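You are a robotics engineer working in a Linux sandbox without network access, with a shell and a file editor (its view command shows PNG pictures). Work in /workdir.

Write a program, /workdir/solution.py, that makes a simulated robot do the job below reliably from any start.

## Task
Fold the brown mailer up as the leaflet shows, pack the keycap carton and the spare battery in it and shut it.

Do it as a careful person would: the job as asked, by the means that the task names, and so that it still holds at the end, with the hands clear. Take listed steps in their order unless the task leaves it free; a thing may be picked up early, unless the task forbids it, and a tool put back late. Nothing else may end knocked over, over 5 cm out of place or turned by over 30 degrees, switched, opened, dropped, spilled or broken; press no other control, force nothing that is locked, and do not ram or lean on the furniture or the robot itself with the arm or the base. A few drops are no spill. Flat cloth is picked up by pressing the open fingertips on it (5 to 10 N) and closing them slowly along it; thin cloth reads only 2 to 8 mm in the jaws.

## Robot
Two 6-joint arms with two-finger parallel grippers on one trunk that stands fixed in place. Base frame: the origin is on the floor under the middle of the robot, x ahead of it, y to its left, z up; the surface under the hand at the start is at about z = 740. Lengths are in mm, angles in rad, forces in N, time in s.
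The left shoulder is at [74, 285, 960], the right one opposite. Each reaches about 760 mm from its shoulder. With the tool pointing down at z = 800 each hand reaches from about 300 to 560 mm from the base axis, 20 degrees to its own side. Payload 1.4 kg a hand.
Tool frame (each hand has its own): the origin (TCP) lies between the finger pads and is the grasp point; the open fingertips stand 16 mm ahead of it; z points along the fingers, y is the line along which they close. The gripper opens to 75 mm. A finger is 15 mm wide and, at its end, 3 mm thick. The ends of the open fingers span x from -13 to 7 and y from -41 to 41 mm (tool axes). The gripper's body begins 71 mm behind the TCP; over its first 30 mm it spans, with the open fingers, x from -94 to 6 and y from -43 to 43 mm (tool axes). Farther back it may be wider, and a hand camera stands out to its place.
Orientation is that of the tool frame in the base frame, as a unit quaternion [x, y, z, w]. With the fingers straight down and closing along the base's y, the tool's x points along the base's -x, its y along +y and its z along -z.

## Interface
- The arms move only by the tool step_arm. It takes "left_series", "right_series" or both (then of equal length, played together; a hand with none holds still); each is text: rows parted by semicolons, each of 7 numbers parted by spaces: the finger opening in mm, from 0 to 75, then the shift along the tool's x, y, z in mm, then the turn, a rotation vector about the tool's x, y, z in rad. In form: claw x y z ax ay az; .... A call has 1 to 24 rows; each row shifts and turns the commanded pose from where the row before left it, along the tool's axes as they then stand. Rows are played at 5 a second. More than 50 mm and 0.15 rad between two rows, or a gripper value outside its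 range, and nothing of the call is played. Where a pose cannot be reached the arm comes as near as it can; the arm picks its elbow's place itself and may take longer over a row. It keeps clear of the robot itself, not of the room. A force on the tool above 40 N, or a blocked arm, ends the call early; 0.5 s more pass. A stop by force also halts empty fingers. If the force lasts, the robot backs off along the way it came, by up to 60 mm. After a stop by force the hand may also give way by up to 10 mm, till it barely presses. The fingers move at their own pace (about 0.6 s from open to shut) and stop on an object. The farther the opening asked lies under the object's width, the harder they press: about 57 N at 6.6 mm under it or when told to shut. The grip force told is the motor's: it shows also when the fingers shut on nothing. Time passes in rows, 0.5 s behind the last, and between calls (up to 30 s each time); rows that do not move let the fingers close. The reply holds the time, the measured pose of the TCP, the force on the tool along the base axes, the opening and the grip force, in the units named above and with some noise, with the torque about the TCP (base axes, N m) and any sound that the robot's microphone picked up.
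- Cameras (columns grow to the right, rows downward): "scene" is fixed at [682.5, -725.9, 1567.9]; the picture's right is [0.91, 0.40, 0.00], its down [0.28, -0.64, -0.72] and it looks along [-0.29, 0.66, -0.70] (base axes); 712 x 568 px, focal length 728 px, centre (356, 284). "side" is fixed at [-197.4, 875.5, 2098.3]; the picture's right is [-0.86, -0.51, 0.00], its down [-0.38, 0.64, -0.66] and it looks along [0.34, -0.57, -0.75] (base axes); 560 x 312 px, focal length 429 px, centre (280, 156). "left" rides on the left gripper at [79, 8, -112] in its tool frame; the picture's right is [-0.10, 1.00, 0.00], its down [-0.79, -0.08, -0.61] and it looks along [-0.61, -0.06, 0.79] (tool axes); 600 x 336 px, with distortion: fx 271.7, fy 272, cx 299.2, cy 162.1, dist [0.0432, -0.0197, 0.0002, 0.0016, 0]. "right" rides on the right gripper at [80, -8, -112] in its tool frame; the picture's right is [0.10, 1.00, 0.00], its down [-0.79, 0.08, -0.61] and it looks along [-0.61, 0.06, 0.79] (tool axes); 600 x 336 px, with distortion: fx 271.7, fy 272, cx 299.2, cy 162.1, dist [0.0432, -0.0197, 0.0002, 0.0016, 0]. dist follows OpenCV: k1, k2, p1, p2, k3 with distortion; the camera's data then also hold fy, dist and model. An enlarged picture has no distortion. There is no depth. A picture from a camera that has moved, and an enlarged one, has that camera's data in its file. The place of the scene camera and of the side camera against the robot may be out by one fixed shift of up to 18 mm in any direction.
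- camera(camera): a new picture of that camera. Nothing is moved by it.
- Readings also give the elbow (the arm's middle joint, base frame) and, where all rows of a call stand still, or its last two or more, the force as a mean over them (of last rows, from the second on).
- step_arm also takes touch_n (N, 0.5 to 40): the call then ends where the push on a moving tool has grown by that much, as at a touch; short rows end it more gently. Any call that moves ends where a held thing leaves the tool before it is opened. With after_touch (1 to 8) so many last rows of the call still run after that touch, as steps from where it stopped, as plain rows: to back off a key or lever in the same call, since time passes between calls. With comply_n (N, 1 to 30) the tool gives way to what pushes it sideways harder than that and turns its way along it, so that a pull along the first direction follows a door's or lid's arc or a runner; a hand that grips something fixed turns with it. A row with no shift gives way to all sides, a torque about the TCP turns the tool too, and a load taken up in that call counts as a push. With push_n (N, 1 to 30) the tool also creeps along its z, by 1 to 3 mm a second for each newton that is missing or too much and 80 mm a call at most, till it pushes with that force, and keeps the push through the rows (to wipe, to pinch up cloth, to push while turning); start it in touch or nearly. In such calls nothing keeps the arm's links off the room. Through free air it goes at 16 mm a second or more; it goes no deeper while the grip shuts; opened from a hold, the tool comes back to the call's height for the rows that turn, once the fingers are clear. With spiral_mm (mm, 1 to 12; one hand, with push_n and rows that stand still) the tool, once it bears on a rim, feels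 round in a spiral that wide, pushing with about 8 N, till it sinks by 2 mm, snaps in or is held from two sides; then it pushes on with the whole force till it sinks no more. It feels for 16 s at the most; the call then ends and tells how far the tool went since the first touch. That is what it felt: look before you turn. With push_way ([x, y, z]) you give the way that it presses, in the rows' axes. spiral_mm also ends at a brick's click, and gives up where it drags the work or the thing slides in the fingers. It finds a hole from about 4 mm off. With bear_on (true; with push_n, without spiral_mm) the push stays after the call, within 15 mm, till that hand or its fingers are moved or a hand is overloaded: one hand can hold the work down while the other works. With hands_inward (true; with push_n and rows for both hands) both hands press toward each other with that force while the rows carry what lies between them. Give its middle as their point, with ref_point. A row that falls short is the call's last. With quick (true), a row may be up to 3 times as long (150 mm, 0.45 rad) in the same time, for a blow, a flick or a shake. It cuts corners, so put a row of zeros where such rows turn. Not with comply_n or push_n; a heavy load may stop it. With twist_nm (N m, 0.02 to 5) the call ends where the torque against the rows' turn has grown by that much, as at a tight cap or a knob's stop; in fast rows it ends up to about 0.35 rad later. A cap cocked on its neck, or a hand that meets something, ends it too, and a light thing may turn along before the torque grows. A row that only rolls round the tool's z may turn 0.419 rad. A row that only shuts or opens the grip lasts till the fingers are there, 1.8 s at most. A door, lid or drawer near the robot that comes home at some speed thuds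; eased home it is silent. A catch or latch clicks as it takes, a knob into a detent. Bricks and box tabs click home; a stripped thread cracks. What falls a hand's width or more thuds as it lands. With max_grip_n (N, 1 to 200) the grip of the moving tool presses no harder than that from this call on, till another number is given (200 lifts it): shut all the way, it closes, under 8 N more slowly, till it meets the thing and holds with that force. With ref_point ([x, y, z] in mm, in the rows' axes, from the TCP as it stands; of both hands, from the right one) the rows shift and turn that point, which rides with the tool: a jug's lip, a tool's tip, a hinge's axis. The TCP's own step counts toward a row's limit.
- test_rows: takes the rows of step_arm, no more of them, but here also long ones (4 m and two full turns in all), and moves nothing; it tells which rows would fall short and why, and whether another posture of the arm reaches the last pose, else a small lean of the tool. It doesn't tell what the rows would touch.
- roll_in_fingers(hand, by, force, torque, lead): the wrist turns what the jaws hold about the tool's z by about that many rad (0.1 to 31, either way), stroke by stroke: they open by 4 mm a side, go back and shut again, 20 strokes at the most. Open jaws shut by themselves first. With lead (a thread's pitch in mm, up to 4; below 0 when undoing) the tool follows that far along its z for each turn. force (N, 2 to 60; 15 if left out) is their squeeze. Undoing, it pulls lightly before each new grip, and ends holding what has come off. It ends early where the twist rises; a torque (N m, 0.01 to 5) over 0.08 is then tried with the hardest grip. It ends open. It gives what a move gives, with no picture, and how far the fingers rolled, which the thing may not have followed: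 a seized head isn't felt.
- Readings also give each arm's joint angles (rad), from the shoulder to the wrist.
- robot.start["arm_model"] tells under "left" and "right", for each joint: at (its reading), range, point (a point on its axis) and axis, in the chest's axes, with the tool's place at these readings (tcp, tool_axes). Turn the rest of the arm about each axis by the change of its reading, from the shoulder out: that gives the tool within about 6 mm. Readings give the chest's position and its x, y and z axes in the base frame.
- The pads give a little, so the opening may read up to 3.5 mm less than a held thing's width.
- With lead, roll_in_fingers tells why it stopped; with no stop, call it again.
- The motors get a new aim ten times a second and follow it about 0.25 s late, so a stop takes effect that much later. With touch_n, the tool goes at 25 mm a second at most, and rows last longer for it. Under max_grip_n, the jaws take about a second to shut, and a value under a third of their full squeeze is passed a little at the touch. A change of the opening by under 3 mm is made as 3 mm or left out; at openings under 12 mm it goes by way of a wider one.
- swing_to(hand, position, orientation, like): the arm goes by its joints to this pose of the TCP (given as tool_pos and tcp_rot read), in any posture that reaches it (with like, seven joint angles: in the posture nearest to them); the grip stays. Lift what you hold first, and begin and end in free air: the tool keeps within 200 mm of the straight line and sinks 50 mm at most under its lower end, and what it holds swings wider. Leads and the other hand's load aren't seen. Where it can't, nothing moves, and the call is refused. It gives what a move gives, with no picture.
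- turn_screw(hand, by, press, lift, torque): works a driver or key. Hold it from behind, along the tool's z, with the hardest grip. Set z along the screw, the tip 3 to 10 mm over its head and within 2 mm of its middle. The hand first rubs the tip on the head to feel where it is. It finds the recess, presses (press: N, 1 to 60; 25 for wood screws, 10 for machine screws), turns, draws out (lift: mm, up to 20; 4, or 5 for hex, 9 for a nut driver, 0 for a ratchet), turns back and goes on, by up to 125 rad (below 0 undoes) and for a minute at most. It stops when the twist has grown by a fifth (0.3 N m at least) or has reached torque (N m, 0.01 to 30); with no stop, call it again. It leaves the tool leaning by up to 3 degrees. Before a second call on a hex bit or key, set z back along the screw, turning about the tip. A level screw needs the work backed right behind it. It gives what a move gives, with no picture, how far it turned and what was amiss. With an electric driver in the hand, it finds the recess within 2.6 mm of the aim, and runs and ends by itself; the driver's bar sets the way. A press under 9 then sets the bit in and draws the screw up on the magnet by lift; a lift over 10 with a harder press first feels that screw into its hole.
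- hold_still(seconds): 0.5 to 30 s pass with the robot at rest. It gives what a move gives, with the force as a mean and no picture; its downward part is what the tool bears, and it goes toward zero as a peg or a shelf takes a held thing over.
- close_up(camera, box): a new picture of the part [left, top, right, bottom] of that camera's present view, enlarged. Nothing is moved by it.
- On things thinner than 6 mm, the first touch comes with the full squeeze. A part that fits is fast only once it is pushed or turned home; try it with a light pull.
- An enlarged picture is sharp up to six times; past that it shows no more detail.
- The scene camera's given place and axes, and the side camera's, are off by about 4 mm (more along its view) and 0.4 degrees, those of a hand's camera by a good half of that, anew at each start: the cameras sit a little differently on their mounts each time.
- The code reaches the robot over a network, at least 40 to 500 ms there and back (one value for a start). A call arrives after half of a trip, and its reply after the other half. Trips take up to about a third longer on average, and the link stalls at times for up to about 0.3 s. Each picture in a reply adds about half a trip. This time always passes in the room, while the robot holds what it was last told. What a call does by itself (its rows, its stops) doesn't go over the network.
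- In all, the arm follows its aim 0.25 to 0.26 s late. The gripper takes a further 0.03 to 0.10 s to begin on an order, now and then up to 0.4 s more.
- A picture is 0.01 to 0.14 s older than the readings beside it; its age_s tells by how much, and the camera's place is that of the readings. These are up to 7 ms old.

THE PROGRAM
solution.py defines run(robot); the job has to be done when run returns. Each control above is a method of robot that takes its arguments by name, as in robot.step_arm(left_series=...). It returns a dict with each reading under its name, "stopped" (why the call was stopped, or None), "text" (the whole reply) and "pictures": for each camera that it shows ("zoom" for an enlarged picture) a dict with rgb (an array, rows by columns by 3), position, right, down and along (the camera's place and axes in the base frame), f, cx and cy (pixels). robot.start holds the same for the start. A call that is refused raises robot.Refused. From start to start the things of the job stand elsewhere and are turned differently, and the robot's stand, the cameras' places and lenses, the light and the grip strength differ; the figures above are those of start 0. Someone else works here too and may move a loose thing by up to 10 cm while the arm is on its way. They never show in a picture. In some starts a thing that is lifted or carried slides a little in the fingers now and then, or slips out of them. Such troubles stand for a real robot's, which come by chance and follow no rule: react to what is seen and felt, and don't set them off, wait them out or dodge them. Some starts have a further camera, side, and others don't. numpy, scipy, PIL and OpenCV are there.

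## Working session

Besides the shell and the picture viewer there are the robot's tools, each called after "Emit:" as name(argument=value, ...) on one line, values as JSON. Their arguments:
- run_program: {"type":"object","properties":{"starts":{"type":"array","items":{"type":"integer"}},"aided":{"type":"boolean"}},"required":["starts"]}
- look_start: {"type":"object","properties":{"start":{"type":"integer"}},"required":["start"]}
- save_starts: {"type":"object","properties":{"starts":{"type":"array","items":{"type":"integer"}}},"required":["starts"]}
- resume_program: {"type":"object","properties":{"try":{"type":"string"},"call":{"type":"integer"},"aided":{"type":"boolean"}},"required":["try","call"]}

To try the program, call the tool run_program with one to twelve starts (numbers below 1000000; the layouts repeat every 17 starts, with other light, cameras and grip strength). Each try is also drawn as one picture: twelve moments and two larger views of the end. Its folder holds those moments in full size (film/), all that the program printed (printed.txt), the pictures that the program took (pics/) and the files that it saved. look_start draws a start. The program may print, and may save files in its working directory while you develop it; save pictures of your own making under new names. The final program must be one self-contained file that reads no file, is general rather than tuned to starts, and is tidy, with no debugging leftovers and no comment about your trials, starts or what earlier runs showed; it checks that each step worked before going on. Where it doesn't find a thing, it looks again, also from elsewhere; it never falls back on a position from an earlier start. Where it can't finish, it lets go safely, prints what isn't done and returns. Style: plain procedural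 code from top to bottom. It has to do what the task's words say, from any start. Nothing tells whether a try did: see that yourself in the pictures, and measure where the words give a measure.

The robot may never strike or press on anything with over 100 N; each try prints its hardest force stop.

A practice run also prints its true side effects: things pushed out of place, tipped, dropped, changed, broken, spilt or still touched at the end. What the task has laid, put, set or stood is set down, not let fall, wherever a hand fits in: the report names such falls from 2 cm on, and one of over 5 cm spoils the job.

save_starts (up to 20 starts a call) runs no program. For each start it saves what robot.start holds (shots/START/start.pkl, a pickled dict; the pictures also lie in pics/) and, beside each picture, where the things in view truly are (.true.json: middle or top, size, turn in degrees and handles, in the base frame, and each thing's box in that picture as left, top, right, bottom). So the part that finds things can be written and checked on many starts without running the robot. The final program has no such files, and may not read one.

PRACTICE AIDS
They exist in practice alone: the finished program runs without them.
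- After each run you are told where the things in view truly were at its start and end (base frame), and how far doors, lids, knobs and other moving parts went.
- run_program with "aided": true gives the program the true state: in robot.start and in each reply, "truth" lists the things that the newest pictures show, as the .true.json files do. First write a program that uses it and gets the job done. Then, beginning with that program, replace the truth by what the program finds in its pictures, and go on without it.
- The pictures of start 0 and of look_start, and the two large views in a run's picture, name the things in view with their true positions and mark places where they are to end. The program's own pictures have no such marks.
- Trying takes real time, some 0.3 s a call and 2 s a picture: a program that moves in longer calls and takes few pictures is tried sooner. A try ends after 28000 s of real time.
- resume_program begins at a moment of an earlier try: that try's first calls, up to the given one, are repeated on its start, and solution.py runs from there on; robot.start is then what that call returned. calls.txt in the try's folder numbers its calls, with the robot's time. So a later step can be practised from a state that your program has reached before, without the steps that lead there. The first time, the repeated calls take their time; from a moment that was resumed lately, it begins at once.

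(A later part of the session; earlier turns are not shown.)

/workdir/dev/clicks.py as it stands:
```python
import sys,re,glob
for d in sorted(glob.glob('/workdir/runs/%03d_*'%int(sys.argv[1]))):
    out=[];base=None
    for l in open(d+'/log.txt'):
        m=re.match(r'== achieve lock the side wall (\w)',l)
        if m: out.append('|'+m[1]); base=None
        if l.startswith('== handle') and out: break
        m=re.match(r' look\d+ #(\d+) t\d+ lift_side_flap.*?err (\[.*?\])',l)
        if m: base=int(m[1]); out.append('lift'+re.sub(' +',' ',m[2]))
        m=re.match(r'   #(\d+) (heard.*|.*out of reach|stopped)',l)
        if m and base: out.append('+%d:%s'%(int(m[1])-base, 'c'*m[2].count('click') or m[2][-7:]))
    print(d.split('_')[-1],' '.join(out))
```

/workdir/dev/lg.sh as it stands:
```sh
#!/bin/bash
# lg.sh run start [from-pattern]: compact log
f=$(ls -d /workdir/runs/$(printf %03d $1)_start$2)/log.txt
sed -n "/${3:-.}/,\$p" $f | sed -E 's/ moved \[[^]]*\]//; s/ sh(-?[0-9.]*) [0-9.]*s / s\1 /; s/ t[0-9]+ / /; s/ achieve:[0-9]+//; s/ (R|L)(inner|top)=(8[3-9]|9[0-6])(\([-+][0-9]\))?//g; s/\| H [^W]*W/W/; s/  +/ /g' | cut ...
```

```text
truly, parts that move: brown mailer left wall top turns from 90 (shut) to 0 (open) degrees: 0 at the start, -0.4 to 98.9 on the way, 90.3 at the end; brown mailer left inner wall turns from 90 (shut) to 0 (open) degrees: 0 at the start, 0 to 110.9 on the way, 89 at the end; brown mailer left outer wall turns from 90 (shut) to 0 (open) degrees: -0 at the start, -0 to 90.5 on the way, 89.5 at the end; brown mailer left back ear turns from 90 (shut) to 0 (open) degrees: 0 at the start, -29.7 to 161.1 on the way, 89.5 at the end; brown mailer left front ear turns from 90 (shut) to 0 (open) degrees: -0 at the start, -25.5 to 161.8 on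 the way, 89.5 at the end; brown mailer left lid wing turns from 90 (shut) to 0 (open) degrees: 0 at the start, 0 to 155.7 on the way, 89 at the end; brown mailer back wall turns from 90 (shut) to 0 (open) degrees: -0 at the start, -0 to 147.5 on the way, 91.1 at the end; brown mailer front wall turns from 90 (shut) to 0 (open) degrees: 0 at the start, 0 to 145.6 on the way, 89.4 at the end

start 153: the program ran to its end; ended at 651 s after 371 calls; force stops 0; side effects: none; picture: runs/128_start153/film.png
truly, at the start (base frame, mm): brown mailer middle [357.0, -96.0, 741.0], turned -88.0 degrees; keycap carton middle [335.0, -398.0, 748.0], turned -5.0 degrees; brown mailer inside top [361.0, -96.0, 743.0], turned -88.0 degrees; spare battery middle [322.0, 237.0, 749.0], turned -27.0 degrees; brown mailer left front ear middle [271.0, 10.0, 741.0], turned to -0.0 degrees (shut 90.0, open 0.0); brown mailer right wall top middle [361.0, -249.0, 741.0], turned to 0.0 degrees (shut 90.0, open 0.0); brown mailer right inner wall middle [362.0, -282.0, 741.0], turned to 0.0 degrees (shut 90.0, open 0.0); brown mailer right outer wall middle [360.0, -215.0, 741.0], turned to -0.0 degrees (shut 90.0, open 0.0); brown mailer left outer wall middle [354.0, 23.0, 741.0], turned to -0.0 degrees (shut 90.0, open 0.0); brown mailer left wall top middle [353.0, 56.0, 741.0], turned to 0.0 degrees (shut 90.0, open 0.0); brown mailer right front ear middle [277.0, -207.0, 741.0], turned to -0.0 degrees (shut 90.0, open 0.0); brown mailer left inner wall middle [352.0, 90.0, 741.0], turned to 0.0 degrees (shut 90.0, open 0.0); brown mailer right back ear middle [443.0, -203.0, 741.0], turned to 0.0 degrees (shut 90.0, open 0.0); brown mailer front wall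 middle [273.0, -99.0, 741.0], turned to 0.0 degrees (shut 90.0, open 0.0); brown mailer left back ear middle [437.0, 15.0, 741.0], turned to 0.0 degrees (shut 90.0, open 0.0); brown mailer back wall middle [442.0, -94.0, 741.0], turned to -0.0 degrees (shut 90.0, open 0.0)
truly, at the end (base frame, mm): brown mailer middle [364.0, 3.0, 741.0], turned -95.0 degrees; keycap carton middle [371.0, -15.0, 751.0], turned 83.0 degrees; brown mailer inside top [368.0, 2.0, 743.0], turned -95.0 degrees; spare battery middle [370.0, 56.0, 752.0], turned -4.0 degrees; brown mailer right wall top middle [357.0, -82.0, 803.0], turned to 89.2 degrees (shut 90.0, open 0.0); brown mailer left wall top middle [372.0, 87.0, 803.0], turned to 89.9 degrees (shut 90.0, open 0.0); brown mailer right lid wing middle [359.0, -74.0, 778.0], turned to 89.3 degrees (shut 90.0, open 0.0); brown mailer right outer wall middle [356.0, -86.0, 772.0], turned to 89.5 degrees (shut 90.0, open 0.0); brown mailer left lid wing middle [373.0, 80.0, 778.0], turned to 89.0 degrees (shut 90.0, open 0.0); brown mailer right inner wall middle [357.0, -78.0, 773.0], turned to 90.1 degrees (shut 90.0, open 0.0); brown mailer left front ear middle [342.0, 90.0, 771.0], turned to 89.5 degrees (shut 90.0, open 0.0); brown mailer left outer wall middle [372.0, 91.0, 772.0], turned to 89.5 degrees (shut 90.0, open 0.0); brown mailer right front ear middle [326.0, -79.0, 771.0], turned to 89.6 degrees (shut 90.0, open 0.0); brown mailer left inner wall middle [372.0, 84.0, 773.0], turned to 89.4 degrees (shut 90.0, open 0.0); brown mailer right back ear middle [386.0, -85.0, 770.0], turned to 89.5 degrees (shut 90.0, open 0.0); brown mailer left back ear middle [402.0, 85.0, 770.0], turned to 89.5 degrees (shut 90.0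, open 0.0)
truly, parts that move: brown mailer left front ear turns from 90 (shut) to 0 (open) degrees: -0 at the start, -27.9 to 160.7 on the way, 89.5 at the end; brown mailer right wall top turns from 90 (shut) to 0 (open) degrees: 0 at the start, -0.3 to 96.7 on the way, 89.2 at the end; brown mailer right inner wall turns from 90 (shut) to 0 (open) degrees: 0 at the start, 0 to 110.6 on the way, 90.1 at the end; brown mailer right outer wall turns from 90 (shut) to 0 (open) degrees: -0 at the start, -0.1 to 90.4 on the way, 89.5 at the end; brown mailer left outer wall turns from 90 (shut) to 0 (open) degrees: -0 at the start, -0.1 to 90.4 on the way, 89.5 at the end; brown mailer left wall top turns from 90 (shut) to 0 (open) degrees: 0 at the start, -0.2 to 99.2 on the way, 89.9 at the end; brown mailer right front ear turns from 90 (shut) to 0 (open) degrees: -0 at the start, -27.9 to 164.1 on the way, 89.6 at the end; brown mailer left inner wall turns from 90 (shut) to 0 (open) degrees: 0 at the start, 0 to 108.8 on the way, 89.4 at the end

start 154: the program ran to its end; ended at 686 s after 387 calls; force stops 0; side effects: none; picture: runs/128_start154/film.png
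truly, at the start (base frame, mm): brown mailer middle [420.0, -156.0, 741.0], turned -156.0 degrees; keycap carton middle [379.0, -470.0, 748.0], turned -143.0 degrees; brown mailer inside top [422.0, -160.0, 743.0], turned -156.0 degrees; spare battery middle [287.0, 200.0, 749.0], turned -117.0 degrees; brown mailer right front ear middle [287.0, -125.0, 741.0], turned to -0.0 degrees (shut 90.0, open 0.0); brown mailer right back ear middle [355.0, -277.0, 741.0], turned to 0.0 degrees (shut 90.0, open 0.0); brown mailer front wall middle [385.0, -80.0, 741.0], turned to 0.0 degrees (shut 90.0, open 0.0); brown mailer right inner wall middle [250.0, -233.0, 741.0], turned to 0.0 degrees (shut 90.0, open 0.0); brown mailer right wall top middle [280.0, -219.0, 741.0], turned to 0.0 degrees (shut 90.0, open 0.0); brown mailer right lid wing middle [398.0, -350.0, 741.0], turned to 0.0 degrees (shut 90.0, open 0.0); brown mailer right outer wall middle [311.0, -205.0, 741.0], turned to -0.0 degrees (shut 90.0, open 0.0); brown mailer left front ear middle [485.0, -36.0, 741.0], turned to -0.0 degrees (shut 90.0, open 0.0); brown mailer back wall middle [455.0, -234.0, 741.0], turned to -0.0 degrees (shut 90.0, open 0.0); brown mailer lid middle [488.0, -309.0, 741.0], turned to -0.0 degrees (shut 90.0, open 0.0); brown mailer tuck flap middle [521.0, -381.0, 741.0], turned to -0.0 degrees (shut 90.0, open 0.0); brown mailer left outer wall middle [528.0, -108.0, 741.0], turned to -0.0 degrees (shut 90.0, open 0.0)
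truly, at the end (base frame, mm): brown mailer middle [377.0, 3.0, 741.0], turned -94.0 degrees; keycap carton middle [382.0, -12.0, 751.0], turned -94.0 degrees; brown mailer inside top [381.0, 2.0, 743.0], turned -94.0 degrees; spare battery middle [380.0, 57.0, 752.0], turned 176.0 degrees; brown mailer left wall top middle [382.0, 88.0, 803.0], turned to 89.3 degrees (shut 90.0, open 0.0); brown mailer right wall top middle [371.0, -82.0, 803.0], turned to 89.5 degrees (shut 90.0, open 0.0); brown mailer left lid wing middle [383.0, 80.0, 778.0], turned to 89.8 degrees (shut 90.0, open 0.0); brown mailer right lid wing middle [372.0, -74.0, 778.0], turned to 89.6 degrees (shut 90.0, open 0.0); brown mailer left outer wall middle [383.0, 91.0, 772.0], turned to 89.5 degrees (shut 90.0, open 0.0); brown mailer right outer wall middle [370.0, -86.0, 772.0], turned to 89.5 degrees (shut 90.0, open 0.0); brown mailer left front ear middle [352.0, 90.0, 771.0], turned to 89.5 degrees (shut 90.0, open 0.0); brown mailer left inner wall middle [382.0, 84.0, 773.0], turned to 90.0 degrees (shut 90.0, open 0.0); brown mailer right inner wall middle [371.0, -78.0, 773.0], turned to 89.8 degrees (shut 90.0, open 0.0); brown mailer left back ear middle [412.0, 86.0, 770.0], turned to 89.5 degrees (shut 90.0, open 0.0); brown mailer lid middle [377.0, 3.0, 800.0], turned to 91.5 degrees (shut 90.0, open 0.0); brown mailer front wall middle [322.0, 7.0, 772.0], turned to 89.3 degrees (shut 90.0, open 0.0)
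truly, parts that move: brown mailer right front ear turns from 90 (shut) to 0 (open) degrees: -0 at the start, -25.5 to 163 on the way, 89.5 at the end; brown mailer right back ear turns from 90 (shut) to 0 (open) degrees: 0 at the start, -26.6 to 156.9 on the way, 89.5 at the end; brown mailer front wall turns from 90 (shut) to 0 (open) degrees: 0 at the start, -0.3 to 145.6 on the way, 89.3 at the end; brown mailer right inner wall turns from 90 (shut) to 0 (open) degrees: 0 at the start, 0 to 111.2 on the way, 89.8 at the end; brown mailer right wall top turns from 90 (shut) to 0 (open) degrees: 0 at the start, -0.2 to 94.7 on the way, 89.5 at the end; brown mailer right lid wing turns from 90 (shut) to 0 (open) degrees: 0 at the start, -0.1 to 157.4 on the way, 89.6 at the end; brown mailer right outer wall turns from 90 (shut) to 0 (open) degrees: -0 at the start, -0.1 to 90.5 on the way, 89.5 at the end; brown mailer left front ear turns from 90 (shut) to 0 (open) degrees: -0 at the start, -25.5 to 160.6 on the way, 89.5 at the end

start 155: the program ran to its end; ended at 768 s after 412 calls; force stops 0; side effects: none; picture: runs/128_start155/film.png
truly, at the start (base frame, mm): brown mailer middle [425.0, -9.0, 741.0], turned -160.0 degrees; keycap carton middle [435.0, -382.0, 748.0], turned 26.0 degrees; brown mailer inside top [427.0, -13.0, 743.0], turned -160.0 degrees; spare battery middle [436.0, 187.0, 749.0], turned 63.0 degrees; brown mailer right lid wing middle [389.0, -201.0, 741.0], turned to 0.0 degrees (shut 90.0, open 0.0); brown mailer right back ear middle [351.0, -124.0, 741.0], turned to 0.0 degrees (shut 90.0, open 0.0); test card middle [80.0, 540.0, 850.0], turned 3.0 degrees; brown mailer lid middle [482.0,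 -167.0, 741.0], turned to -0.0 degrees (shut 90.0, open 0.0); brown mailer right wall top middle [282.0, -61.0, 741.0], turned to -0.0 degrees (shut 90.0, open 0.0); brown mailer right inner wall middle [250.0, -73.0, 741.0], turned to -0.0 degrees (shut 90.0, open 0.0); brown mailer right outer wall middle [313.0, -50.0, 741.0], turned to -0.0 degrees (shut 90.0, open 0.0); brown mailer tuck flap middle [509.0, -241.0, 741.0], turned to -0.0 degrees (shut 90.0, open 0.0); brown mailer back wall middle [454.0, -89.0, 741.0], turned to -0.0 degrees (shut 90.0, open 0.0); brown mailer right front ear middle [295.0, 32.0, 741.0], turned to -0.0 degrees (shut 90.0, open 0.0); brown mailer left lid wing middle [576.0, -133.0, 741.0], turned to 0.0 degrees (shut 90.0, open 0.0); brown mailer left back ear middle [556.0, -50.0, 741.0], turned to 0.0 degrees (shut 90.0, open 0.0)
truly, at the end (base frame, mm): brown mailer middle [386.0, -1.0, 741.0], turned -93.0 degrees; keycap carton middle [388.0, -21.0, 751.0], turned 86.0 degrees; brown mailer inside top [390.0, -1.0, 743.0], turned -93.0 degrees; spare battery middle [389.0, 50.0, 752.0], turned -2.0 degrees; brown mailer right wall top middle [381.0, -86.0, 803.0], turned to 89.7 degrees (shut 90.0, open 0.0); brown mailer left wall top middle [390.0, 84.0, 803.0], turned to 90.1 degrees (shut 90.0, open 0.0); brown mailer right lid wing middle [382.0, -78.0, 778.0], turned to 90.3 degrees (shut 90.0, open 0.0); brown mailer left lid wing middle [391.0, 76.0, 778.0], turned to 90.3 degrees (shut 90.0, open 0.0); brown mailer right outer wall middle [381.0, -89.0, 772.0], turned to 89.5 degrees (shut 90.0, open 0.0); brown mailer left outer wall middle [390.0, 88.0, 772.0], turned to 89.5 degrees (shut 90.0, open 0.0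); brown mailer right inner wall middle [381.0, -82.0, 773.0], turned to 89.6 degrees (shut 90.0, open 0.0); brown mailer left front ear middle [360.0, 86.0, 771.0], turned to 89.5 degrees (shut 90.0, open 0.0); brown mailer right front ear middle [350.0, -84.0, 771.0], turned to 89.5 degrees (shut 90.0, open 0.0); brown mailer left inner wall middle [390.0, 80.0, 773.0], turned to 89.2 degrees (shut 90.0, open 0.0); brown mailer right back ear middle [410.0, -87.0, 770.0], turned to 89.5 degrees (shut 90.0, open 0.0); brown mailer left back ear middle [420.0, 82.0, 770.0], turned to 89.5 degrees (shut 90.0, open 0.0)
truly, parts that move: brown mailer right lid wing turns from 90 (shut) to 0 (open) degrees: 0 at the start, -0.1 to 157.4 on the way, 90.3 at the end; brown mailer right back ear turns from 90 (shut) to 0 (open) degrees: 0 at the start, -27.1 to 152 on the way, 89.5 at the end; brown mailer lid turns from 90 (shut) to 0 (open) degrees: -0 at the start, -43.5 to 91.5 on the way, 91.5 at the end; brown mailer right wall top turns from 90 (shut) to 0 (open) degrees: -0 at the start, -0.2 to 94.5 on the way, 89.7 at the end; brown mailer right inner wall turns from 90 (shut) to 0 (open) degrees: -0 at the start, -0 to 111.8 on the way, 89.6 at the end; brown mailer right outer wall turns from 90 (shut) to 0 (open) degrees: -0 at the start, -0 to 90.7 on the way, 89.5 at the end; brown mailer tuck flap turns from 90 (shut) to 0 (open) degrees: -0 at the start, -1.2 to 123.3 on the way, 88.2 at the end; brown mailer back wall turns from 90 (shut) to 0 (open) degrees: -0 at the start, -0 to 146.1 on the way, 91.2 at the end

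start 156: the program ran to its end; ended at 984 s after 426 calls; force stops 0; side effects: none; picture: runs/128_start156/film.png
truly, at the start (base frame, mm): brown mailer middle [421.0, -114.0, 741.0], turned -165.0 degrees; keycap carton middle [299.0, -404.0, 748.0], turned 76.0 degrees; brown mailer inside top [422.0, -118.0, 743.0], turned -165.0 degrees; spare battery middle [291.0, 126.0, 749.0], turned 150.0 degrees; brown mailer right front ear middle [295.0, -61.0, 741.0], turned to -0.0 degrees (shut 90.0, open 0.0); brown mailer right lid wing middle [367.0, -302.0, 741.0], turned to 0.0 degrees (shut 90.0, open 0.0); brown mailer front wall middle [400.0, -33.0, 741.0], turned to 0.0 degrees (shut 90.0, open 0.0); brown mailer tuck flap middle [483.0, -353.0, 741.0], turned to -0.0 degrees (shut 90.0, open 0.0); brown mailer lid middle [463.0, -276.0, 741.0], turned to -0.0 degrees (shut 90.0, open 0.0); brown mailer right back ear middle [337.0, -222.0, 741.0], turned to 0.0 degrees (shut 90.0, open 0.0); brown mailer right outer wall middle [306.0, -144.0, 741.0], turned to -0.0 degrees (shut 90.0, open 0.0); brown mailer right wall top middle [273.0, -153.0, 741.0], turned to 0.0 degrees (shut 90.0, open 0.0); brown mailer right inner wall middle [241.0, -161.0, 741.0], turned to 0.0 degrees (shut 90.0, open 0.0); brown mailer back wall middle [442.0, -196.0, 741.0], turned to -0.0 degrees (shut 90.0, open 0.0); brown mailer left front ear middle [505.0, -6.0, 741.0], turned to -0.0 degrees (shut 90.0, open 0.0); brown mailer left lid wing middle [559.0, -251.0, 741.0], turned to 0.0 degrees (shut 90.0, open 0.0)
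truly, at the end (base frame, mm): brown mailer middle [381.0, 5.0, 741.0], turned -94.0 degrees; keycap carton middle [386.0, -14.0, 751.0], turned -94.0 degrees; brown mailer inside top [385.0, 5.0, 743.0], turned -94.0 degrees; spare battery middle [388.0, 57.0, 752.0], turned 179.0 degrees; brown mailer right wall top middle [375.0, -80.0, 803.0], turned to 88.9 degrees (shut 90.0, open 0.0); brown mailer left wall top middle [386.0, 90.0, 803.0], turned to 90.1 degrees (shut 90.0, open 0.0); brown mailer right lid wing middle [377.0, -71.0, 778.0], turned to 91.1 degrees (shut 90.0, open 0.0); brown mailer right outer wall middle [375.0, -83.0, 772.0], turned to 89.5 degrees (shut 90.0, open 0.0); brown mailer left lid wing middle [387.0, 81.0, 778.0], turned to 91.5 degrees (shut 90.0, open 0.0); brown mailer right inner wall middle [375.0, -76.0, 773.0], turned to 90.4 degrees (shut 90.0, open 0.0); brown mailer left outer wall middle [387.0, 94.0, 772.0], turned to 89.5 degrees (shut 90.0, open 0.0); brown mailer left front ear middle [356.0, 92.0, 771.0], turned to 89.5 degrees (shut 90.0, open 0.0); brown mailer right front ear middle [345.0, -78.0, 771.0], turned to 89.5 degrees (shut 90.0, open 0.0); brown mailer left inner wall middle [386.0, 87.0, 773.0], turned to 89.2 degrees (shut 90.0, open 0.0); brown mailer left back ear middle [416.0, 88.0, 770.0], turned to 89.5 degrees (shut 90.0, open 0.0); brown mailer lid middle [381.0, 5.0, 800.0], turned to 91.5 degrees (shut 90.0, open 0.0)
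truly, parts that move: brown mailer right front ear turns from 90 (shut) to 0 (open) degrees: -0 at the start, -25.8 to 166 on the way, 89.5 at the end; brown mailer right lid wing turns from 90 (shut) to 0 (open) degrees: 0 at the start, -0.1 to 157.9 on the way, 91.1 at the end; brown mailer front wall turns from 90 (shut) to 0 (open) degrees: 0 at the start, -0.4 to 145.7 on the way, 89.4 at the end; brown mailer tuck flap turns from 90 (shut) to 0 (open) degrees: -0 at the start, -1.2 to 125.8 on the way, 88.1 at the end; brown mailer lid turns from 90 (shut) to 0 (open) degrees: -0 at the start, -46.3 to 91.5 on the way, 91.5 at the end; brown mailer right back ear turns from 90 (shut) to 0 (open) degrees: 0 at the start, -27.9 to 158.8 on the way, 89.5 at the end; brown mailer right outer wall turns from 90 (shut) to 0 (open) degrees: -0 at the start, -0.1 to 90.9 on the way, 89.5 at the end; brown mailer right wall top turns from 90 (shut) to 0 (open) degrees: 0 at the start, -0.2 to 92.8 on the way, 88.9 at the end

start 157: the program ran to its end; ended at 693 s after 363 calls; force stops 0; side effects: none; picture: runs/128_start157/film.png
truly, at the start (base frame, mm): brown mailer middle [448.0, 54.0, 741.0], turned -148.0 degrees; keycap carton middle [401.0, -377.0, 748.0], turned 19.0 degrees; brown mailer inside top [451.0, 51.0, 743.0], turned -148.0 degrees; spare battery middle [323.0, 326.0, 749.0], turned -125.0 degrees; brown mailer front wall middle [404.0, 125.0, 741.0], turned to 0.0 degrees (shut 90.0, open 0.0); brown mailer right inner wall middle [291.0, -45.0, 741.0], turned to 0.0 degrees (shut 90.0, open 0.0); brown mailer right wall top middle [319.0, -28.0, 741.0], turned to 0.0 degrees (shut 90.0, open 0.0); brown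 mailer right back ear middle [401.0, -74.0, 741.0], turned to 0.0 degrees (shut 90.0, open 0.0); brown mailer right outer wall middle [348.0, -9.0, 741.0], turned to -0.0 degrees (shut 90.0, open 0.0); brown mailer right front ear middle [312.0, 66.0, 741.0], turned to -0.0 degrees (shut 90.0, open 0.0); brown mailer right lid wing middle [454.0, -141.0, 741.0], turned to 0.0 degrees (shut 90.0, open 0.0); brown mailer left front ear middle [496.0, 182.0, 741.0], turned to -0.0 degrees (shut 90.0, open 0.0); brown mailer back wall middle [494.0, -17.0, 741.0], turned to -0.0 degrees (shut 90.0, open 0.0); brown mailer left outer wall middle [549.0, 118.0, 741.0], turned to -0.0 degrees (shut 90.0, open 0.0); brown mailer lid middle [538.0, -88.0, 741.0], turned to -0.0 degrees (shut 90.0, open 0.0); brown mailer left wall top middle [578.0, 136.0, 741.0], turned to 0.0 degrees (shut 90.0, open 0.0)
truly, at the end (base frame, mm): brown mailer middle [383.0, 5.0, 741.0], turned -93.0 degrees; brown mailer inside top [387.0, 5.0, 743.0], turned -93.0 degrees; spare battery middle [386.0, 54.0, 752.0], turned 179.0 degrees; brown mailer left wall top middle [387.0, 90.0, 803.0], turned to 90.4 degrees (shut 90.0, open 0.0); brown mailer right wall top middle [378.0, -80.0, 803.0], turned to 90.0 degrees (shut 90.0, open 0.0); brown mailer left lid wing middle [388.0, 82.0, 778.0], turned to 89.4 degrees (shut 90.0, open 0.0); brown mailer right lid wing middle [380.0, -72.0, 778.0], turned to 89.6 degrees (shut 90.0, open 0.0); brown mailer right outer wall middle [378.0, -83.0, 772.0], turned to 89.5 degrees (shut 90.0, open 0.0); brown mailer left front ear middle [357.0, 92.0, 771.0], turned to 89.5 degrees (shut 90.0, open 0.0); brown mailer left outer wall middle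 [388.0, 93.0, 772.0], turned to 89.5 degrees (shut 90.0, open 0.0); brown mailer right front ear middle [348.0, -78.0, 771.0], turned to 89.5 degrees (shut 90.0, open 0.0); brown mailer left inner wall middle [387.0, 86.0, 772.0], turned to 88.9 degrees (shut 90.0, open 0.0); brown mailer right inner wall middle [379.0, -76.0, 773.0], turned to 89.3 degrees (shut 90.0, open 0.0); brown mailer right back ear middle [408.0, -82.0, 770.0], turned to 89.5 degrees (shut 90.0, open 0.0); brown mailer left back ear middle [417.0, 88.0, 770.0], turned to 89.5 degrees (shut 90.0, open 0.0); brown mailer lid middle [383.0, 5.0, 800.0], turned to 91.5 degrees (shut 90.0, open 0.0)
truly, parts that move: brown mailer front wall turns from 90 (shut) to 0 (open) degrees: 0 at the start, 0 to 146 on the way, 89.3 at the end; brown mailer right inner wall turns from 90 (shut) to 0 (open) degrees: 0 at the start, 0 to 110.9 on the way, 89.3 at the end; brown mailer right wall top turns from 90 (shut) to 0 (open) degrees: 0 at the start, -0.2 to 96.6 on the way, 90 at the end; brown mailer right back ear turns from 90 (shut) to 0 (open) degrees: 0 at the start, -26.7 to 154.7 on the way, 89.5 at the end; brown mailer right outer wall turns from 90 (shut) to 0 (open) degrees: -0 at the start, -0.1 to 90.3 on the way, 89.5 at the end; brown mailer right front ear turns from 90 (shut) to 0 (open) degrees: -0 at the start, -26.7 to 159 on the way, 89.5 at the end; brown mailer right lid wing turns from 90 (shut) to 0 (open) degrees: 0 at the start, -0.1 to 156.8 on the way, 89.6 at the end; brown mailer left front ear turns from 90 (shut) to 0 (open) degrees: -0 at the start, -26.7 to 166 on the way, 89.5 at the end

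start 158: the program ran to its end; ended at 954 s after 494 calls; force stops 1, the hardest at 40 N; side effects: none; picture: runs/128_start158/film.png
truly, at the start (base frame, mm): brown mailer middle [495.0, 5.0, 741.0], turned 118.0 degrees; keycap carton middle [457.0, -424.0, 748.0], turned -98.0 degrees; brown mailer inside top [491.0, 3.0, 743.0], turned 118.0 degrees; spare battery middle [529.0, 231.0, 749.0], turned -106.0 degrees; test card middle [130.0, 590.0, 850.0], turned 3.0 degrees; brown mailer tuck flap middle [277.0, -111.0, 741.0], turned to -0.0 degrees (shut 90.0, open 0.0); brown mailer left lid wing middle [394.0, -162.0, 741.0], turned to 0.0 degrees (shut 90.0, open 0.0); brown mailer lid middle [347.0, -74.0, 741.0], turned to -0.0 degrees (shut 90.0, open 0.0); brown mailer right lid wing middle [300.0, 14.0, 741.0], turned to 0.0 degrees (shut 90.0, open 0.0); brown mailer back wall middle [420.0, -35.0, 741.0], turned to -0.0 degrees (shut 90.0, open 0.0); brown mailer left back ear middle [473.0, -130.0, 741.0], turned to 0.0 degrees (shut 90.0, open 0.0); brown mailer right back ear middle [370.0, 62.0, 741.0], turned to 0.0 degrees (shut 90.0, open 0.0); pass stamp middle [0.0, 690.0, 889.0], turned 0.0 degrees; brown mailer left outer wall middle [551.0, -100.0, 741.0], turned to -0.0 degrees (shut 90.0, open 0.0); brown mailer left wall top middle [567.0, -129.0, 741.0], turned to 0.0 degrees (shut 90.0, open 0.0); brown mailer right inner wall middle [407.0, 169.0, 741.0], turned to 0.0 degrees (shut 90.0, open 0.0)
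truly, at the end (base frame, mm): brown mailer middle [389.0, 3.0, 741.0], turned -95.0 degrees; keycap carton middle [392.0, -18.0, 751.0], turned 86.0 degrees; brown mailer inside top [393.0, 3.0, 743.0], turned -95.0 degrees; brown mailer right wall top middle [382.0, -82.0, 803.0], turned to 89.0 degrees (shut 90.0, open 0.0); brown mailer left wall top middle [396.0, 88.0, 802.0], turned to 90.5 degrees (shut 90.0, open 0.0); brown mailer right lid wing middle [384.0, -73.0, 778.0], turned to 90.1 degrees (shut 90.0, open 0.0); brown mailer right outer wall middle [382.0, -85.0, 772.0], turned to 89.5 degrees (shut 90.0, open 0.0); brown mailer left lid wing middle [396.0, 80.0, 778.0], turned to 90.1 degrees (shut 90.0, open 0.0); brown mailer right inner wall middle [383.0, -78.0, 773.0], turned to 90.3 degrees (shut 90.0, open 0.0); brown mailer left front ear middle [365.0, 91.0, 771.0], turned to 89.5 degrees (shut 90.0, open 0.0); brown mailer left outer wall middle [396.0, 92.0, 772.0], turned to 89.5 degrees (shut 90.0, open 0.0); brown mailer left inner wall middle [395.0, 85.0, 772.0], turned to 88.8 degrees (shut 90.0, open 0.0); brown mailer right back ear middle [412.0, -84.0, 770.0], turned to 89.5 degrees (shut 90.0, open 0.0); brown mailer left back ear middle [425.0, 86.0, 770.0], turned to 89.5 degrees (shut 90.0, open 0.0); brown mailer lid middle [389.0, 3.0, 800.0], turned to 91.4 degrees (shut 90.0, open 0.0); brown mailer front wall middle [335.0, 8.0, 772.0], turned to 89.3 degrees (shut 90.0, open 0.0)
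truly, parts that move: brown mailer tuck flap turns from 90 (shut) to 0 (open) degrees: -0 at the start, -1.2 to 128.5 on the way, 88.1 at the end; brown mailer left lid wing turns from 90 (shut) to 0 (open) degrees: 0 at the start, -0.1 to 157.4 on the way, 90.1 at the end; brown mailer lid turns from 90 (shut) to 0 (open) degrees: -0 at the start, -43.1 to 91.5 on the way, 91.4 at the end; brown mailer right lid wing turns from 90 (shut) to 0 (open) degrees: 0 at the start, 0 to 158.5 on the way, 90.1 at the end; brown mailer back wall turns from 90 (shut) to 0 (open) degrees: -0 at the start, -0.1 to 145.6 on the way, 91.1 at the end; brown mailer left back ear turns from 90 (shut) to 0 (open) degrees: 0 at the start, -25.6 to 159.8 on the way, 89.5 at the end; brown mailer right back ear turns from 90 (shut) to 0 (open) degrees: 0 at the start, -25.6 to 169 on the way, 89.5 at the end; brown mailer left outer wall turns from 90 (shut) to 0 (open) degrees: -0 at the start, -0.1 to 90.5 on the way, 89.5 at the end

start 159: the program ran to its end; ended at 730 s after 377 calls; force stops 0; side effects: none; picture: runs/128_start159/film.png
truly, at the start (base frame, mm): brown mailer middle [442.0, -81.0, 741.0], turned -104.0 degrees; keycap carton middle [518.0, -314.0, 748.0], turned -151.0 degrees; brown mailer inside top [446.0, -82.0, 743.0], turned -104.0 degrees; spare battery middle [382.0, 221.0, 749.0], turned -62.0 degrees; brown mailer left front ear middle [388.0, 45.0, 741.0], turned to -0.0 degrees (shut 90.0, open 0.0); brown mailer front wall middle [360.0, -60.0, 741.0], turned to 0.0 degrees (shut 90.0, open 0.0); brown mailer left outer wall middle [471.0, 35.0, 741.0], turned to -0.0 degrees (shut 90.0, open 0.0); brown mailer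 left wall top middle [479.0, 68.0, 741.0], turned to 0.0 degrees (shut 90.0, open 0.0); brown mailer left inner wall middle [487.0, 100.0, 741.0], turned to 0.0 degrees (shut 90.0, open 0.0); brown mailer right front ear middle [335.0, -166.0, 741.0], turned to -0.0 degrees (shut 90.0, open 0.0); brown mailer left back ear middle [549.0, 5.0, 741.0], turned to 0.0 degrees (shut 90.0, open 0.0); brown mailer right outer wall middle [413.0, -196.0, 741.0], turned to -0.0 degrees (shut 90.0, open 0.0); brown mailer back wall middle [524.0, -101.0, 741.0], turned to -0.0 degrees (shut 90.0, open 0.0); brown mailer right wall top middle [405.0, -229.0, 741.0], turned to 0.0 degrees (shut 90.0, open 0.0); brown mailer right inner wall middle [397.0, -261.0, 741.0], turned to 0.0 degrees (shut 90.0, open 0.0); brown mailer right back ear middle [496.0, -206.0, 741.0], turned to 0.0 degrees (shut 90.0, open 0.0)
truly, at the end (base frame, mm): brown mailer middle [362.0, -1.0, 741.0], turned -96.0 degrees; keycap carton middle [365.0, -22.0, 751.0], turned -98.0 degrees; brown mailer inside top [366.0, -2.0, 743.0], turned -96.0 degrees; spare battery middle [370.0, 50.0, 752.0], turned -5.0 degrees; brown mailer left wall top middle [372.0, 83.0, 802.0], turned to 90.9 degrees (shut 90.0, open 0.0); brown mailer right wall top middle [353.0, -86.0, 803.0], turned to 89.3 degrees (shut 90.0, open 0.0); brown mailer left lid wing middle [372.0, 75.0, 778.0], turned to 89.6 degrees (shut 90.0, open 0.0); brown mailer right lid wing middle [355.0, -78.0, 778.0], turned to 89.0 degrees (shut 90.0, open 0.0); brown mailer left outer wall middle [372.0, 87.0, 772.0], turned to 89.5 degrees (shut 90.0, open 0.0); brown mailer right outer wall middle [352.0, -89.0, 772.0], turned to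 89.5 degrees (shut 90.0, open 0.0); brown mailer left inner wall middle [372.0, 80.0, 772.0], turned to 88.4 degrees (shut 90.0, open 0.0); brown mailer right inner wall middle [353.0, -82.0, 773.0], turned to 90.0 degrees (shut 90.0, open 0.0); brown mailer left front ear middle [342.0, 87.0, 771.0], turned to 89.5 degrees (shut 90.0, open 0.0); brown mailer right front ear middle [322.0, -82.0, 771.0], turned to 89.5 degrees (shut 90.0, open 0.0); brown mailer right back ear middle [382.0, -89.0, 770.0], turned to 89.5 degrees (shut 90.0, open 0.0); brown mailer left back ear middle [401.0, 80.0, 770.0], turned to 89.5 degrees (shut 90.0, open 0.0)
truly, parts that move: brown mailer left front ear turns from 90 (shut) to 0 (open) degrees: -0 at the start, -26.6 to 165.4 on the way, 89.5 at the end; brown mailer front wall turns from 90 (shut) to 0 (open) degrees: 0 at the start, 0 to 146 on the way, 89.4 at the end; brown mailer left outer wall turns from 90 (shut) to 0 (open) degrees: -0 at the start, -0 to 90.5 on the way, 89.5 at the end; brown mailer left wall top turns from 90 (shut) to 0 (open) degrees: 0 at the start, -0.2 to 98.3 on the way, 90.9 at the end; brown mailer left inner wall turns from 90 (shut) to 0 (open) degrees: 0 at the start, 0 to 109.2 on the way, 88.4 at the end; brown mailer right front ear turns from 90 (shut) to 0 (open) degrees: -0 at the start, -26.6 to 164.1 on the way, 89.5 at the end; brown mailer left back ear turns from 90 (shut) to 0 (open) degrees: 0 at the start, -27.9 to 162.3 on the way, 89.5 at the end; brown mailer right outer wall turns from 90 (shut) to 0 (open) degrees: -0 at the start, -0.1 to 90.3 on the way, 89.5 at the end

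start 160: the program ran to its end; ended at 798 s after 445 calls; force stops 0; side effects: none; picture: runs/128_start160/film.png
truly, at the start (base frame, mm): brown mailer middle [460.0, 38.0, 741.0], turned -42.0 degrees; keycap carton middle [408.0, -300.0, 748.0], turned -119.0 degrees; brown mailer inside top [462.0, 41.0, 743.0], turned -42.0 degrees; spare battery middle [399.0, 402.0, 749.0], turned 17.0 degrees; brown mailer left inner wall middle [322.0, 163.0, 741.0], turned to 0.0 degrees (shut 90.0, open 0.0); brown mailer left wall top middle [347.0, 141.0, 741.0], turned to 0.0 degrees (shut 90.0, open 0.0); brown mailer left outer wall middle [372.0, 118.0, 741.0], turned to -0.0 degrees (shut 90.0, open 0.0); brown mailer left front ear middle [323.0, 50.0, 741.0], turned to -0.0 degrees (shut 90.0, open 0.0); brown mailer left back ear middle [435.0, 172.0, 741.0], turned to 0.0 degrees (shut 90.0, open 0.0); brown mailer front wall middle [403.0, -24.0, 741.0], turned to 0.0 degrees (shut 90.0, open 0.0); brown mailer left lid wing middle [499.0, 229.0, 741.0], turned to 0.0 degrees (shut 90.0, open 0.0); brown mailer back wall middle [517.0, 100.0, 741.0], turned to -0.0 degrees (shut 90.0, open 0.0); brown mailer lid middle [572.0, 162.0, 741.0], turned to -0.0 degrees (shut 90.0, open 0.0); brown mailer right front ear middle [484.0, -97.0, 741.0], turned to -0.0 degrees (shut 90.0, open 0.0); brown mailer right outer wall middle [548.0, -42.0, 741.0], turned to -0.0 degrees (shut 90.0, open 0.0); brown mailer right back ear middle [596.0, 26.0, 741.0], turned to 0.0 degrees (shut 90.0, open 0.0)
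truly, at the end (base frame, mm): brown mailer middle [365.0, 0.0, 741.0], turned -94.0 degrees; keycap carton middle [368.0, -19.0, 751.0], turned -95.0 degrees; brown mailer inside top [369.0, 0.0, 743.0], turned -94.0 degrees; spare battery middle [371.0, 52.0, 752.0], turned -3.0 degrees; brown mailer right wall top middle [359.0, -85.0, 803.0], turned to 89.2 degrees (shut 90.0, open 0.0); brown mailer left wall top middle [371.0, 85.0, 803.0], turned to 90.1 degrees (shut 90.0, open 0.0); brown mailer left lid wing middle [371.0, 77.0, 778.0], turned to 89.5 degrees (shut 90.0, open 0.0); brown mailer right lid wing middle [361.0, -77.0, 778.0], turned to 89.0 degrees (shut 90.0, open 0.0); brown mailer right outer wall middle [359.0, -88.0, 772.0], turned to 89.5 degrees (shut 90.0, open 0.0); brown mailer left outer wall middle [371.0, 89.0, 772.0], turned to 89.5 degrees (shut 90.0, open 0.0); brown mailer left front ear middle [340.0, 87.0, 771.0], turned to 89.5 degrees (shut 90.0, open 0.0); brown mailer right inner wall middle [360.0, -81.0, 773.0], turned to 90.1 degrees (shut 90.0, open 0.0); brown mailer left inner wall middle [370.0, 82.0, 773.0], turned to 89.2 degrees (shut 90.0, open 0.0); brown mailer right front ear middle [329.0, -83.0, 771.0], turned to 89.5 degrees (shut 90.0, open 0.0); brown mailer right back ear middle [389.0, -87.0, 770.0], turned to 89.5 degrees (shut 90.0, open 0.0); brown mailer left back ear middle [400.0, 83.0, 770.0], turned to 89.5 degrees (shut 90.0, open 0.0)
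truly, parts that move: brown mailer left inner wall turns from 90 (shut) to 0 (open) degrees: 0 at the start, 0 to 112.2 on the way, 89.2 at the end; brown mailer left wall top turns from 90 (shut) to 0 (open) degrees: 0 at the start, -0.5 to 98.9 on the way, 90.1 at the end; brown mailer left outer wall turns from 90 (shut) to 0 (open) degrees: -0 at the start, -0.1 to 90.4 on the way, 89.5 at the end; brown mailer left front ear turns from 90 (shut) to 0 (open) degrees: -0 at the start, -27.1 to 162.7 on the way, 89.5 at the end; brown mailer left back ear turns from 90 (shut) to 0 (open) degrees: 0 at the start, -27.9 to 158.4 on the way, 89.5 at the end; brown mailer front wall turns from 90 (shut) to 0 (open) degrees: 0 at the start, -0.7 to 146.1 on the way, 89.4 at the end; brown mailer left lid wing turns from 90 (shut) to 0 (open) degrees: 0 at the start, -0.1 to 156.9 on the way, 89.5 at the end; brown mailer back wall turns from 90 (shut) to 0 (open) degrees: -0 at the start, -0.2 to 146.9 on the way, 91 at the end

start 161: the program ran to its end; ended at 818 s after 406 calls; force stops 0; side effects: none; picture: runs/128_start161/film.png
truly, at the start (base frame, mm): brown mailer middle [402.0, -9.0, 741.0], turned -105.0 degrees; keycap carton middle [391.0, -317.0, 748.0], turned 59.0 degrees; brown mailer inside top [406.0, -10.0, 743.0], turned -105.0 degrees; spare battery middle [389.0, 332.0, 749.0], turned -72.0 degrees; brown mailer right front ear middle [294.0, -93.0, 741.0], turned to -0.0 degrees (shut 90.0, open 0.0); brown mailer right wall top middle [363.0, -157.0, 741.0], turned to 0.0 degrees (shut 90.0, open 0.0); brown mailer right inner wall middle [355.0, -189.0, 741.0], turned to 0.0 degrees (shut 90.0, open 0.0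); brown mailer right outer wall middle [372.0, -124.0, 741.0], turned to -0.0 degrees (shut 90.0, open 0.0); brown mailer left front ear middle [350.0, 117.0, 741.0], turned to -0.0 degrees (shut 90.0, open 0.0); brown mailer front wall middle [321.0, 13.0, 741.0], turned to 0.0 degrees (shut 90.0, open 0.0); brown mailer right back ear middle [455.0, -135.0, 741.0], turned to 0.0 degrees (shut 90.0, open 0.0); brown mailer left outer wall middle [433.0, 106.0, 741.0], turned to -0.0 degrees (shut 90.0, open 0.0); brown mailer left wall top middle [441.0, 139.0, 741.0], turned to 0.0 degrees (shut 90.0, open 0.0); brown mailer back wall middle [484.0, -30.0, 741.0], turned to -0.0 degrees (shut 90.0, open 0.0); brown mailer left inner wall middle [450.0, 171.0, 741.0], turned to 0.0 degrees (shut 90.0, open 0.0); brown mailer right lid wing middle [539.0, -148.0, 741.0], turned to 0.0 degrees (shut 90.0, open 0.0)
truly, at the end (base frame, mm): brown mailer middle [379.0, 18.0, 741.0], turned -94.0 degrees; keycap carton middle [382.0, 0.0, 751.0], turned 85.0 degrees; brown mailer inside top [383.0, 17.0, 743.0], turned -94.0 degrees; spare battery middle [385.0, 71.0, 752.0], turned -4.0 degrees; brown mailer left wall top middle [386.0, 103.0, 802.0], turned to 90.9 degrees (shut 90.0, open 0.0); brown mailer right wall top middle [373.0, -67.0, 803.0], turned to 89.7 degrees (shut 90.0, open 0.0); brown mailer left lid wing middle [386.0, 95.0, 778.0], turned to 89.5 degrees (shut 90.0, open 0.0); brown mailer right lid wing middle [375.0, -59.0, 778.0], turned to 90.0 degrees (shut 90.0, open 0.0); brown mailer left outer wall middle [386.0, 106.0, 772.0], turned to 89.5 degrees (shut 90.0, open 0.0); brown mailer right outer wall middle [372.0, -71.0, 772.0],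 turned to 89.5 degrees (shut 90.0, open 0.0); brown mailer left front ear middle [356.0, 105.0, 771.0], turned to 89.5 degrees (shut 90.0, open 0.0); brown mailer left inner wall middle [386.0, 99.0, 772.0], turned to 88.4 degrees (shut 90.0, open 0.0); brown mailer right inner wall middle [373.0, -64.0, 773.0], turned to 89.6 degrees (shut 90.0, open 0.0); brown mailer right front ear middle [342.0, -65.0, 771.0], turned to 89.5 degrees (shut 90.0, open 0.0); brown mailer right back ear middle [402.0, -70.0, 770.0], turned to 89.5 degrees (shut 90.0, open 0.0); brown mailer left back ear middle [416.0, 100.0, 770.0], turned to 89.5 degrees (shut 90.0, open 0.0)
truly, parts that move: brown mailer right front ear turns from 90 (shut) to 0 (open) degrees: -0 at the start, -27.9 to 167.2 on the way, 89.5 at the end; brown mailer right wall top turns from 90 (shut) to 0 (open) degrees: 0 at the start, -0.3 to 96.3 on the way, 89.7 at the end; brown mailer right inner wall turns from 90 (shut) to 0 (open) degrees: 0 at the start, 0 to 111.7 on the way, 89.6 at the end; brown mailer right outer wall turns from 90 (shut) to 0 (open) degrees: -0 at the start, -0 to 90.9 on the way, 89.5 at the end; brown mailer left front ear turns from 90 (shut) to 0 (open) degrees: -0 at the start, -27.9 to 162.6 on the way, 89.5 at the end; brown mailer front wall turns from 90 (shut) to 0 (open) degrees: 0 at the start, 0 to 146.7 on the way, 89.4 at the end; brown mailer right back ear turns from 90 (shut) to 0 (open) degrees: 0 at the start, -28.2 to 159.7 on the way, 89.5 at the end; brown mailer left outer wall turns from 90 (shut) to 0 (open) degrees: -0 at the start, -0 to 90.5 on the way, 89.5 at the end
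```

```bash
cd /workdir; python3 -W ignore dev/an.py 128 | cut -c1-330; python3 dev/clicks.py 128 | cut -c1-200; for d in runs/128_*; do tail -3 $d/log.txt | head -1 | cut -c1-100; done
```

```text
start150 OK sh0.63 | ears R #138 x2 | look21 achieve [0.0, -1.1, -0.6] Ltop=70(-25) Linner=109(-65) | lock the side wall L #223 x2
start151 OK sh0.71 | 
start152 OK sh0.61 | battery pack #237 x2
start153 OK sh0.53 | 
start154 OK sh0.57 | 
start155 OK sh0.23 | look18 achieve [-0.1, 1.8, 0.5] Rinner=109(-21) Rtop=70(-13) | lock the side wall R #181 x2
start156 OK sh0.65 lid=92 | look19 achieve [-0.9, -1.0, 0.2] Rinner=109(-63) Rfe=90(+8) Rtop=70(-13) | lock the side wall R #201 x2
start157 OK sh0.69 | 
start158 OK sh0.29 | look17 achieve [2.5, 1.2, 0.8] Rbe=91(-34) | ears R #180 x2 | look22 achieve [-0.2, -1.0, -0.6] Rtop=70(-16) Rbe=90(+13) | lock the side wall R #224 x2 | [279] lock the side wall: stopped in row 2 (right hand): the force on the tool passed its limit  | look26 achieve [-0.1, -1.0, 0.2] Linner=100(-55) Ltop=80
start159 OK sh0.51 | 
start160 OK sh0.68 | [27] moving the carton: the carton is not in the fingers | carton put_aside #27 x2 | look26 achieve [0.8, 0.2, 0.0] Linner=109(-52) Ltop=70(-22) | lock the side wall L #243 x2
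start161 OK sh0.69 | look16 achieve [0.4, -1.3, -0.7] Rinner=109(-47) Rtop=70(+11) | look17 achieve [-0.5, -1.0, -0.5] Rinner=109(-48) Rtop=69(+11) | lock the side wall R #157 x3
start150 |R lift[ 0.6 -0.6 -0.7] +12:cc |L lift[ 0.4 -0.3 -0.1] +9:stopped +31:stopped +35:cc
start151 |R lift[ 0.9 -0.9 0.9] +9:stopped +13:cc |L lift[ 0.6 -0.9 0.1] +9:stopped +13:cc
start152 |R lift[-0.4 0.3 0.2] +9:stopped +13:cc |L lift[-0.5 0.2 0.4] +9:stopped +13:cc
start153 |R lift[ 1. 0.1 -0.1] +7:stopped +10:stopped +14:cc |L lift[0.5 0.7 0.8] +9:stopped +13:cc
start154 |R lift[2.9 0.6 0.1] +9:stopped +13:cc |L lift[ 3.1 0.2 -0.4] +9:stopped +12:cc
start155 |R lift[1.2 1. 0.4] +9:stopped +31:stopped +35:cc |L lift[0.7 0.5 0.3] +9:stopped +13:cc
start156 |R lift[ 0.1 -1.3 0.2] +9:stopped +34:cc |L lift[ 0.4 -1.4 1.2] +12:cc
start157 |R lift[ 0.1 0.8 -0.2] +9:stopped +13:cc |L lift[ 0. 0.1 -0.6] +9:stopped +13:cc
start158 |R lift[ 1. -1.8 0. ] +28:stopped +32:cc |L lift[ 1.8 -1.5 -0.1] +10:stopped +24:cc
start159 |R lift[-0.2 -1.8 0.2] +12:cc |L lift[ 0.5 -1.5 0.6] +9:stopped +13:cc
start160 |R lift[ 2. 0.5 -0. ] +11:cc |L lift[ 2.4 -0. 0.6] +9:stopped +31:stopped +35:cc
start161 |R lift[-0.1 -0.4 -0.1] +9:stopped +31:stopped +53:stopped +57:cc |L lift[ 0.2 -0.7 -0. ] +11:cc
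The mailer is folded, packed and shut.
The mailer is folded, packed and shut.
The mailer is folded, packed and shut.
The mailer is folded, packed and shut.
The mailer is folded, packed and shut.
The mailer is folded, packed and shut.
The mailer is folded, packed and shut.
The mailer is folded, packed and shut.
The mailer is folded, packed and shut.
The mailer is folded, packed and shut.
The mailer is folded, packed and shut.
The mailer is folded, packed and shut.
```

```bash
cd /workdir && W=170 dev/lg.sh 128 155 "side wall R" | head -14; sed -n '195,222p' runs/128_start155/calls.txt | cut -c1-260
```

```text
== achieve lock the side wall R #181 t360
 look16 #195 lift_side_flap:1244 s0.50 box [377 -4 -90] err [1.2 1. 0.4] back=83 Rinner=9 front=87 Rtop=10 Router=48 F -3 1 16 / 2 -0 -2 W 157 -9 105 (-1.5 1.3 -1.7) g62 
 look17 #201 roll_side_wall:1282 s0.57 box [376 -4 -90] err [0.3 1.2 0.2] Rinner=13 Router=85 F 0 -0 19 / 0 1 4 W 43 2 62 (-0.1 1.0 -4.0) g62 lag 4 -2 -3
 #204 stopped in row 3 (right hand): the held thing left the tool; the commanded pose is now the measured one
 anchored [-1. 3. -3.] [ 0. 1. -0.] -> [0. 2. 0.] [ 0. 1. -0.]
 look18 #220 s0.36 box [377 -5 -90] err [-0.1 1.8 0.5] Rbe=90(-3) lid=-20(-2) Rinner=109(-21) Rtop=70(-13) Router=90 Rfe=90(+4) 
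 #226 stopped in row 3 (right hand): the held thing left the tool; the commanded pose is now the measured one
 #230 heard: click, click
 anchored [-2. 2. -2.] [-1. -1. -1.] -> [-1. 3. -0.] [-1. 1. -1.]
 look19 #239 s0.34 box [379 -5 -89] err [1. 1.5 0.2] lid=-20(-2) Router=90 
== achieve lock the side wall L #239 t487
 look20 #249 lift_side_flap:1244 s0.33 box [379 -6 -89] err [0.7 0.5 0.3] back=88(+2) Louter=47 Ltop=11 Linner=10 F -4 -1 14 / 3 -2 -1 W 157 -8 104 (-0.5 -0.8 1.1) g62 la
 look21 #255 roll_side_wall:1282 s0.40 box [379 -7 -89] err [ 0.4 -0.3 0.3] Louter=84 Linner=12(+4) F 0 0 18 / 1 2 4 W 43 1 59 (0.7 -0.6 -1.4) g62 lag 4 -3 -5
 #258 stopped in row 3 (left hand): the held thing left the tool; the commanded pose is now the measured one
195 401.2 s camera
196 403.2 s step_arm
197 405.2 s step_arm
198 407.6 s step_arm
199 410.4 s step_arm
200 413.6 s step_arm
201 413.7 s camera
202 417.0 s step_arm
203 419.0 s step_arm
204 420.4 s step_arm
205 422.0 s step_arm
206 423.6 s step_arm
207 425.4 s step_arm
208 427.3 s step_arm
209 429.1 s step_arm
210 430.9 s step_arm
211 432.7 s step_arm
212 435.1 s step_arm
213 438.0 s step_arm
214 440.2 s step_arm
215 441.8 s step_arm
216 442.6 s swing_to
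217 443.3 s swing_to
218 443.4 s camera
219 443.5 s camera
220 443.6 s close_up
221 453.4 s step_arm
222 458.2 s step_arm
```

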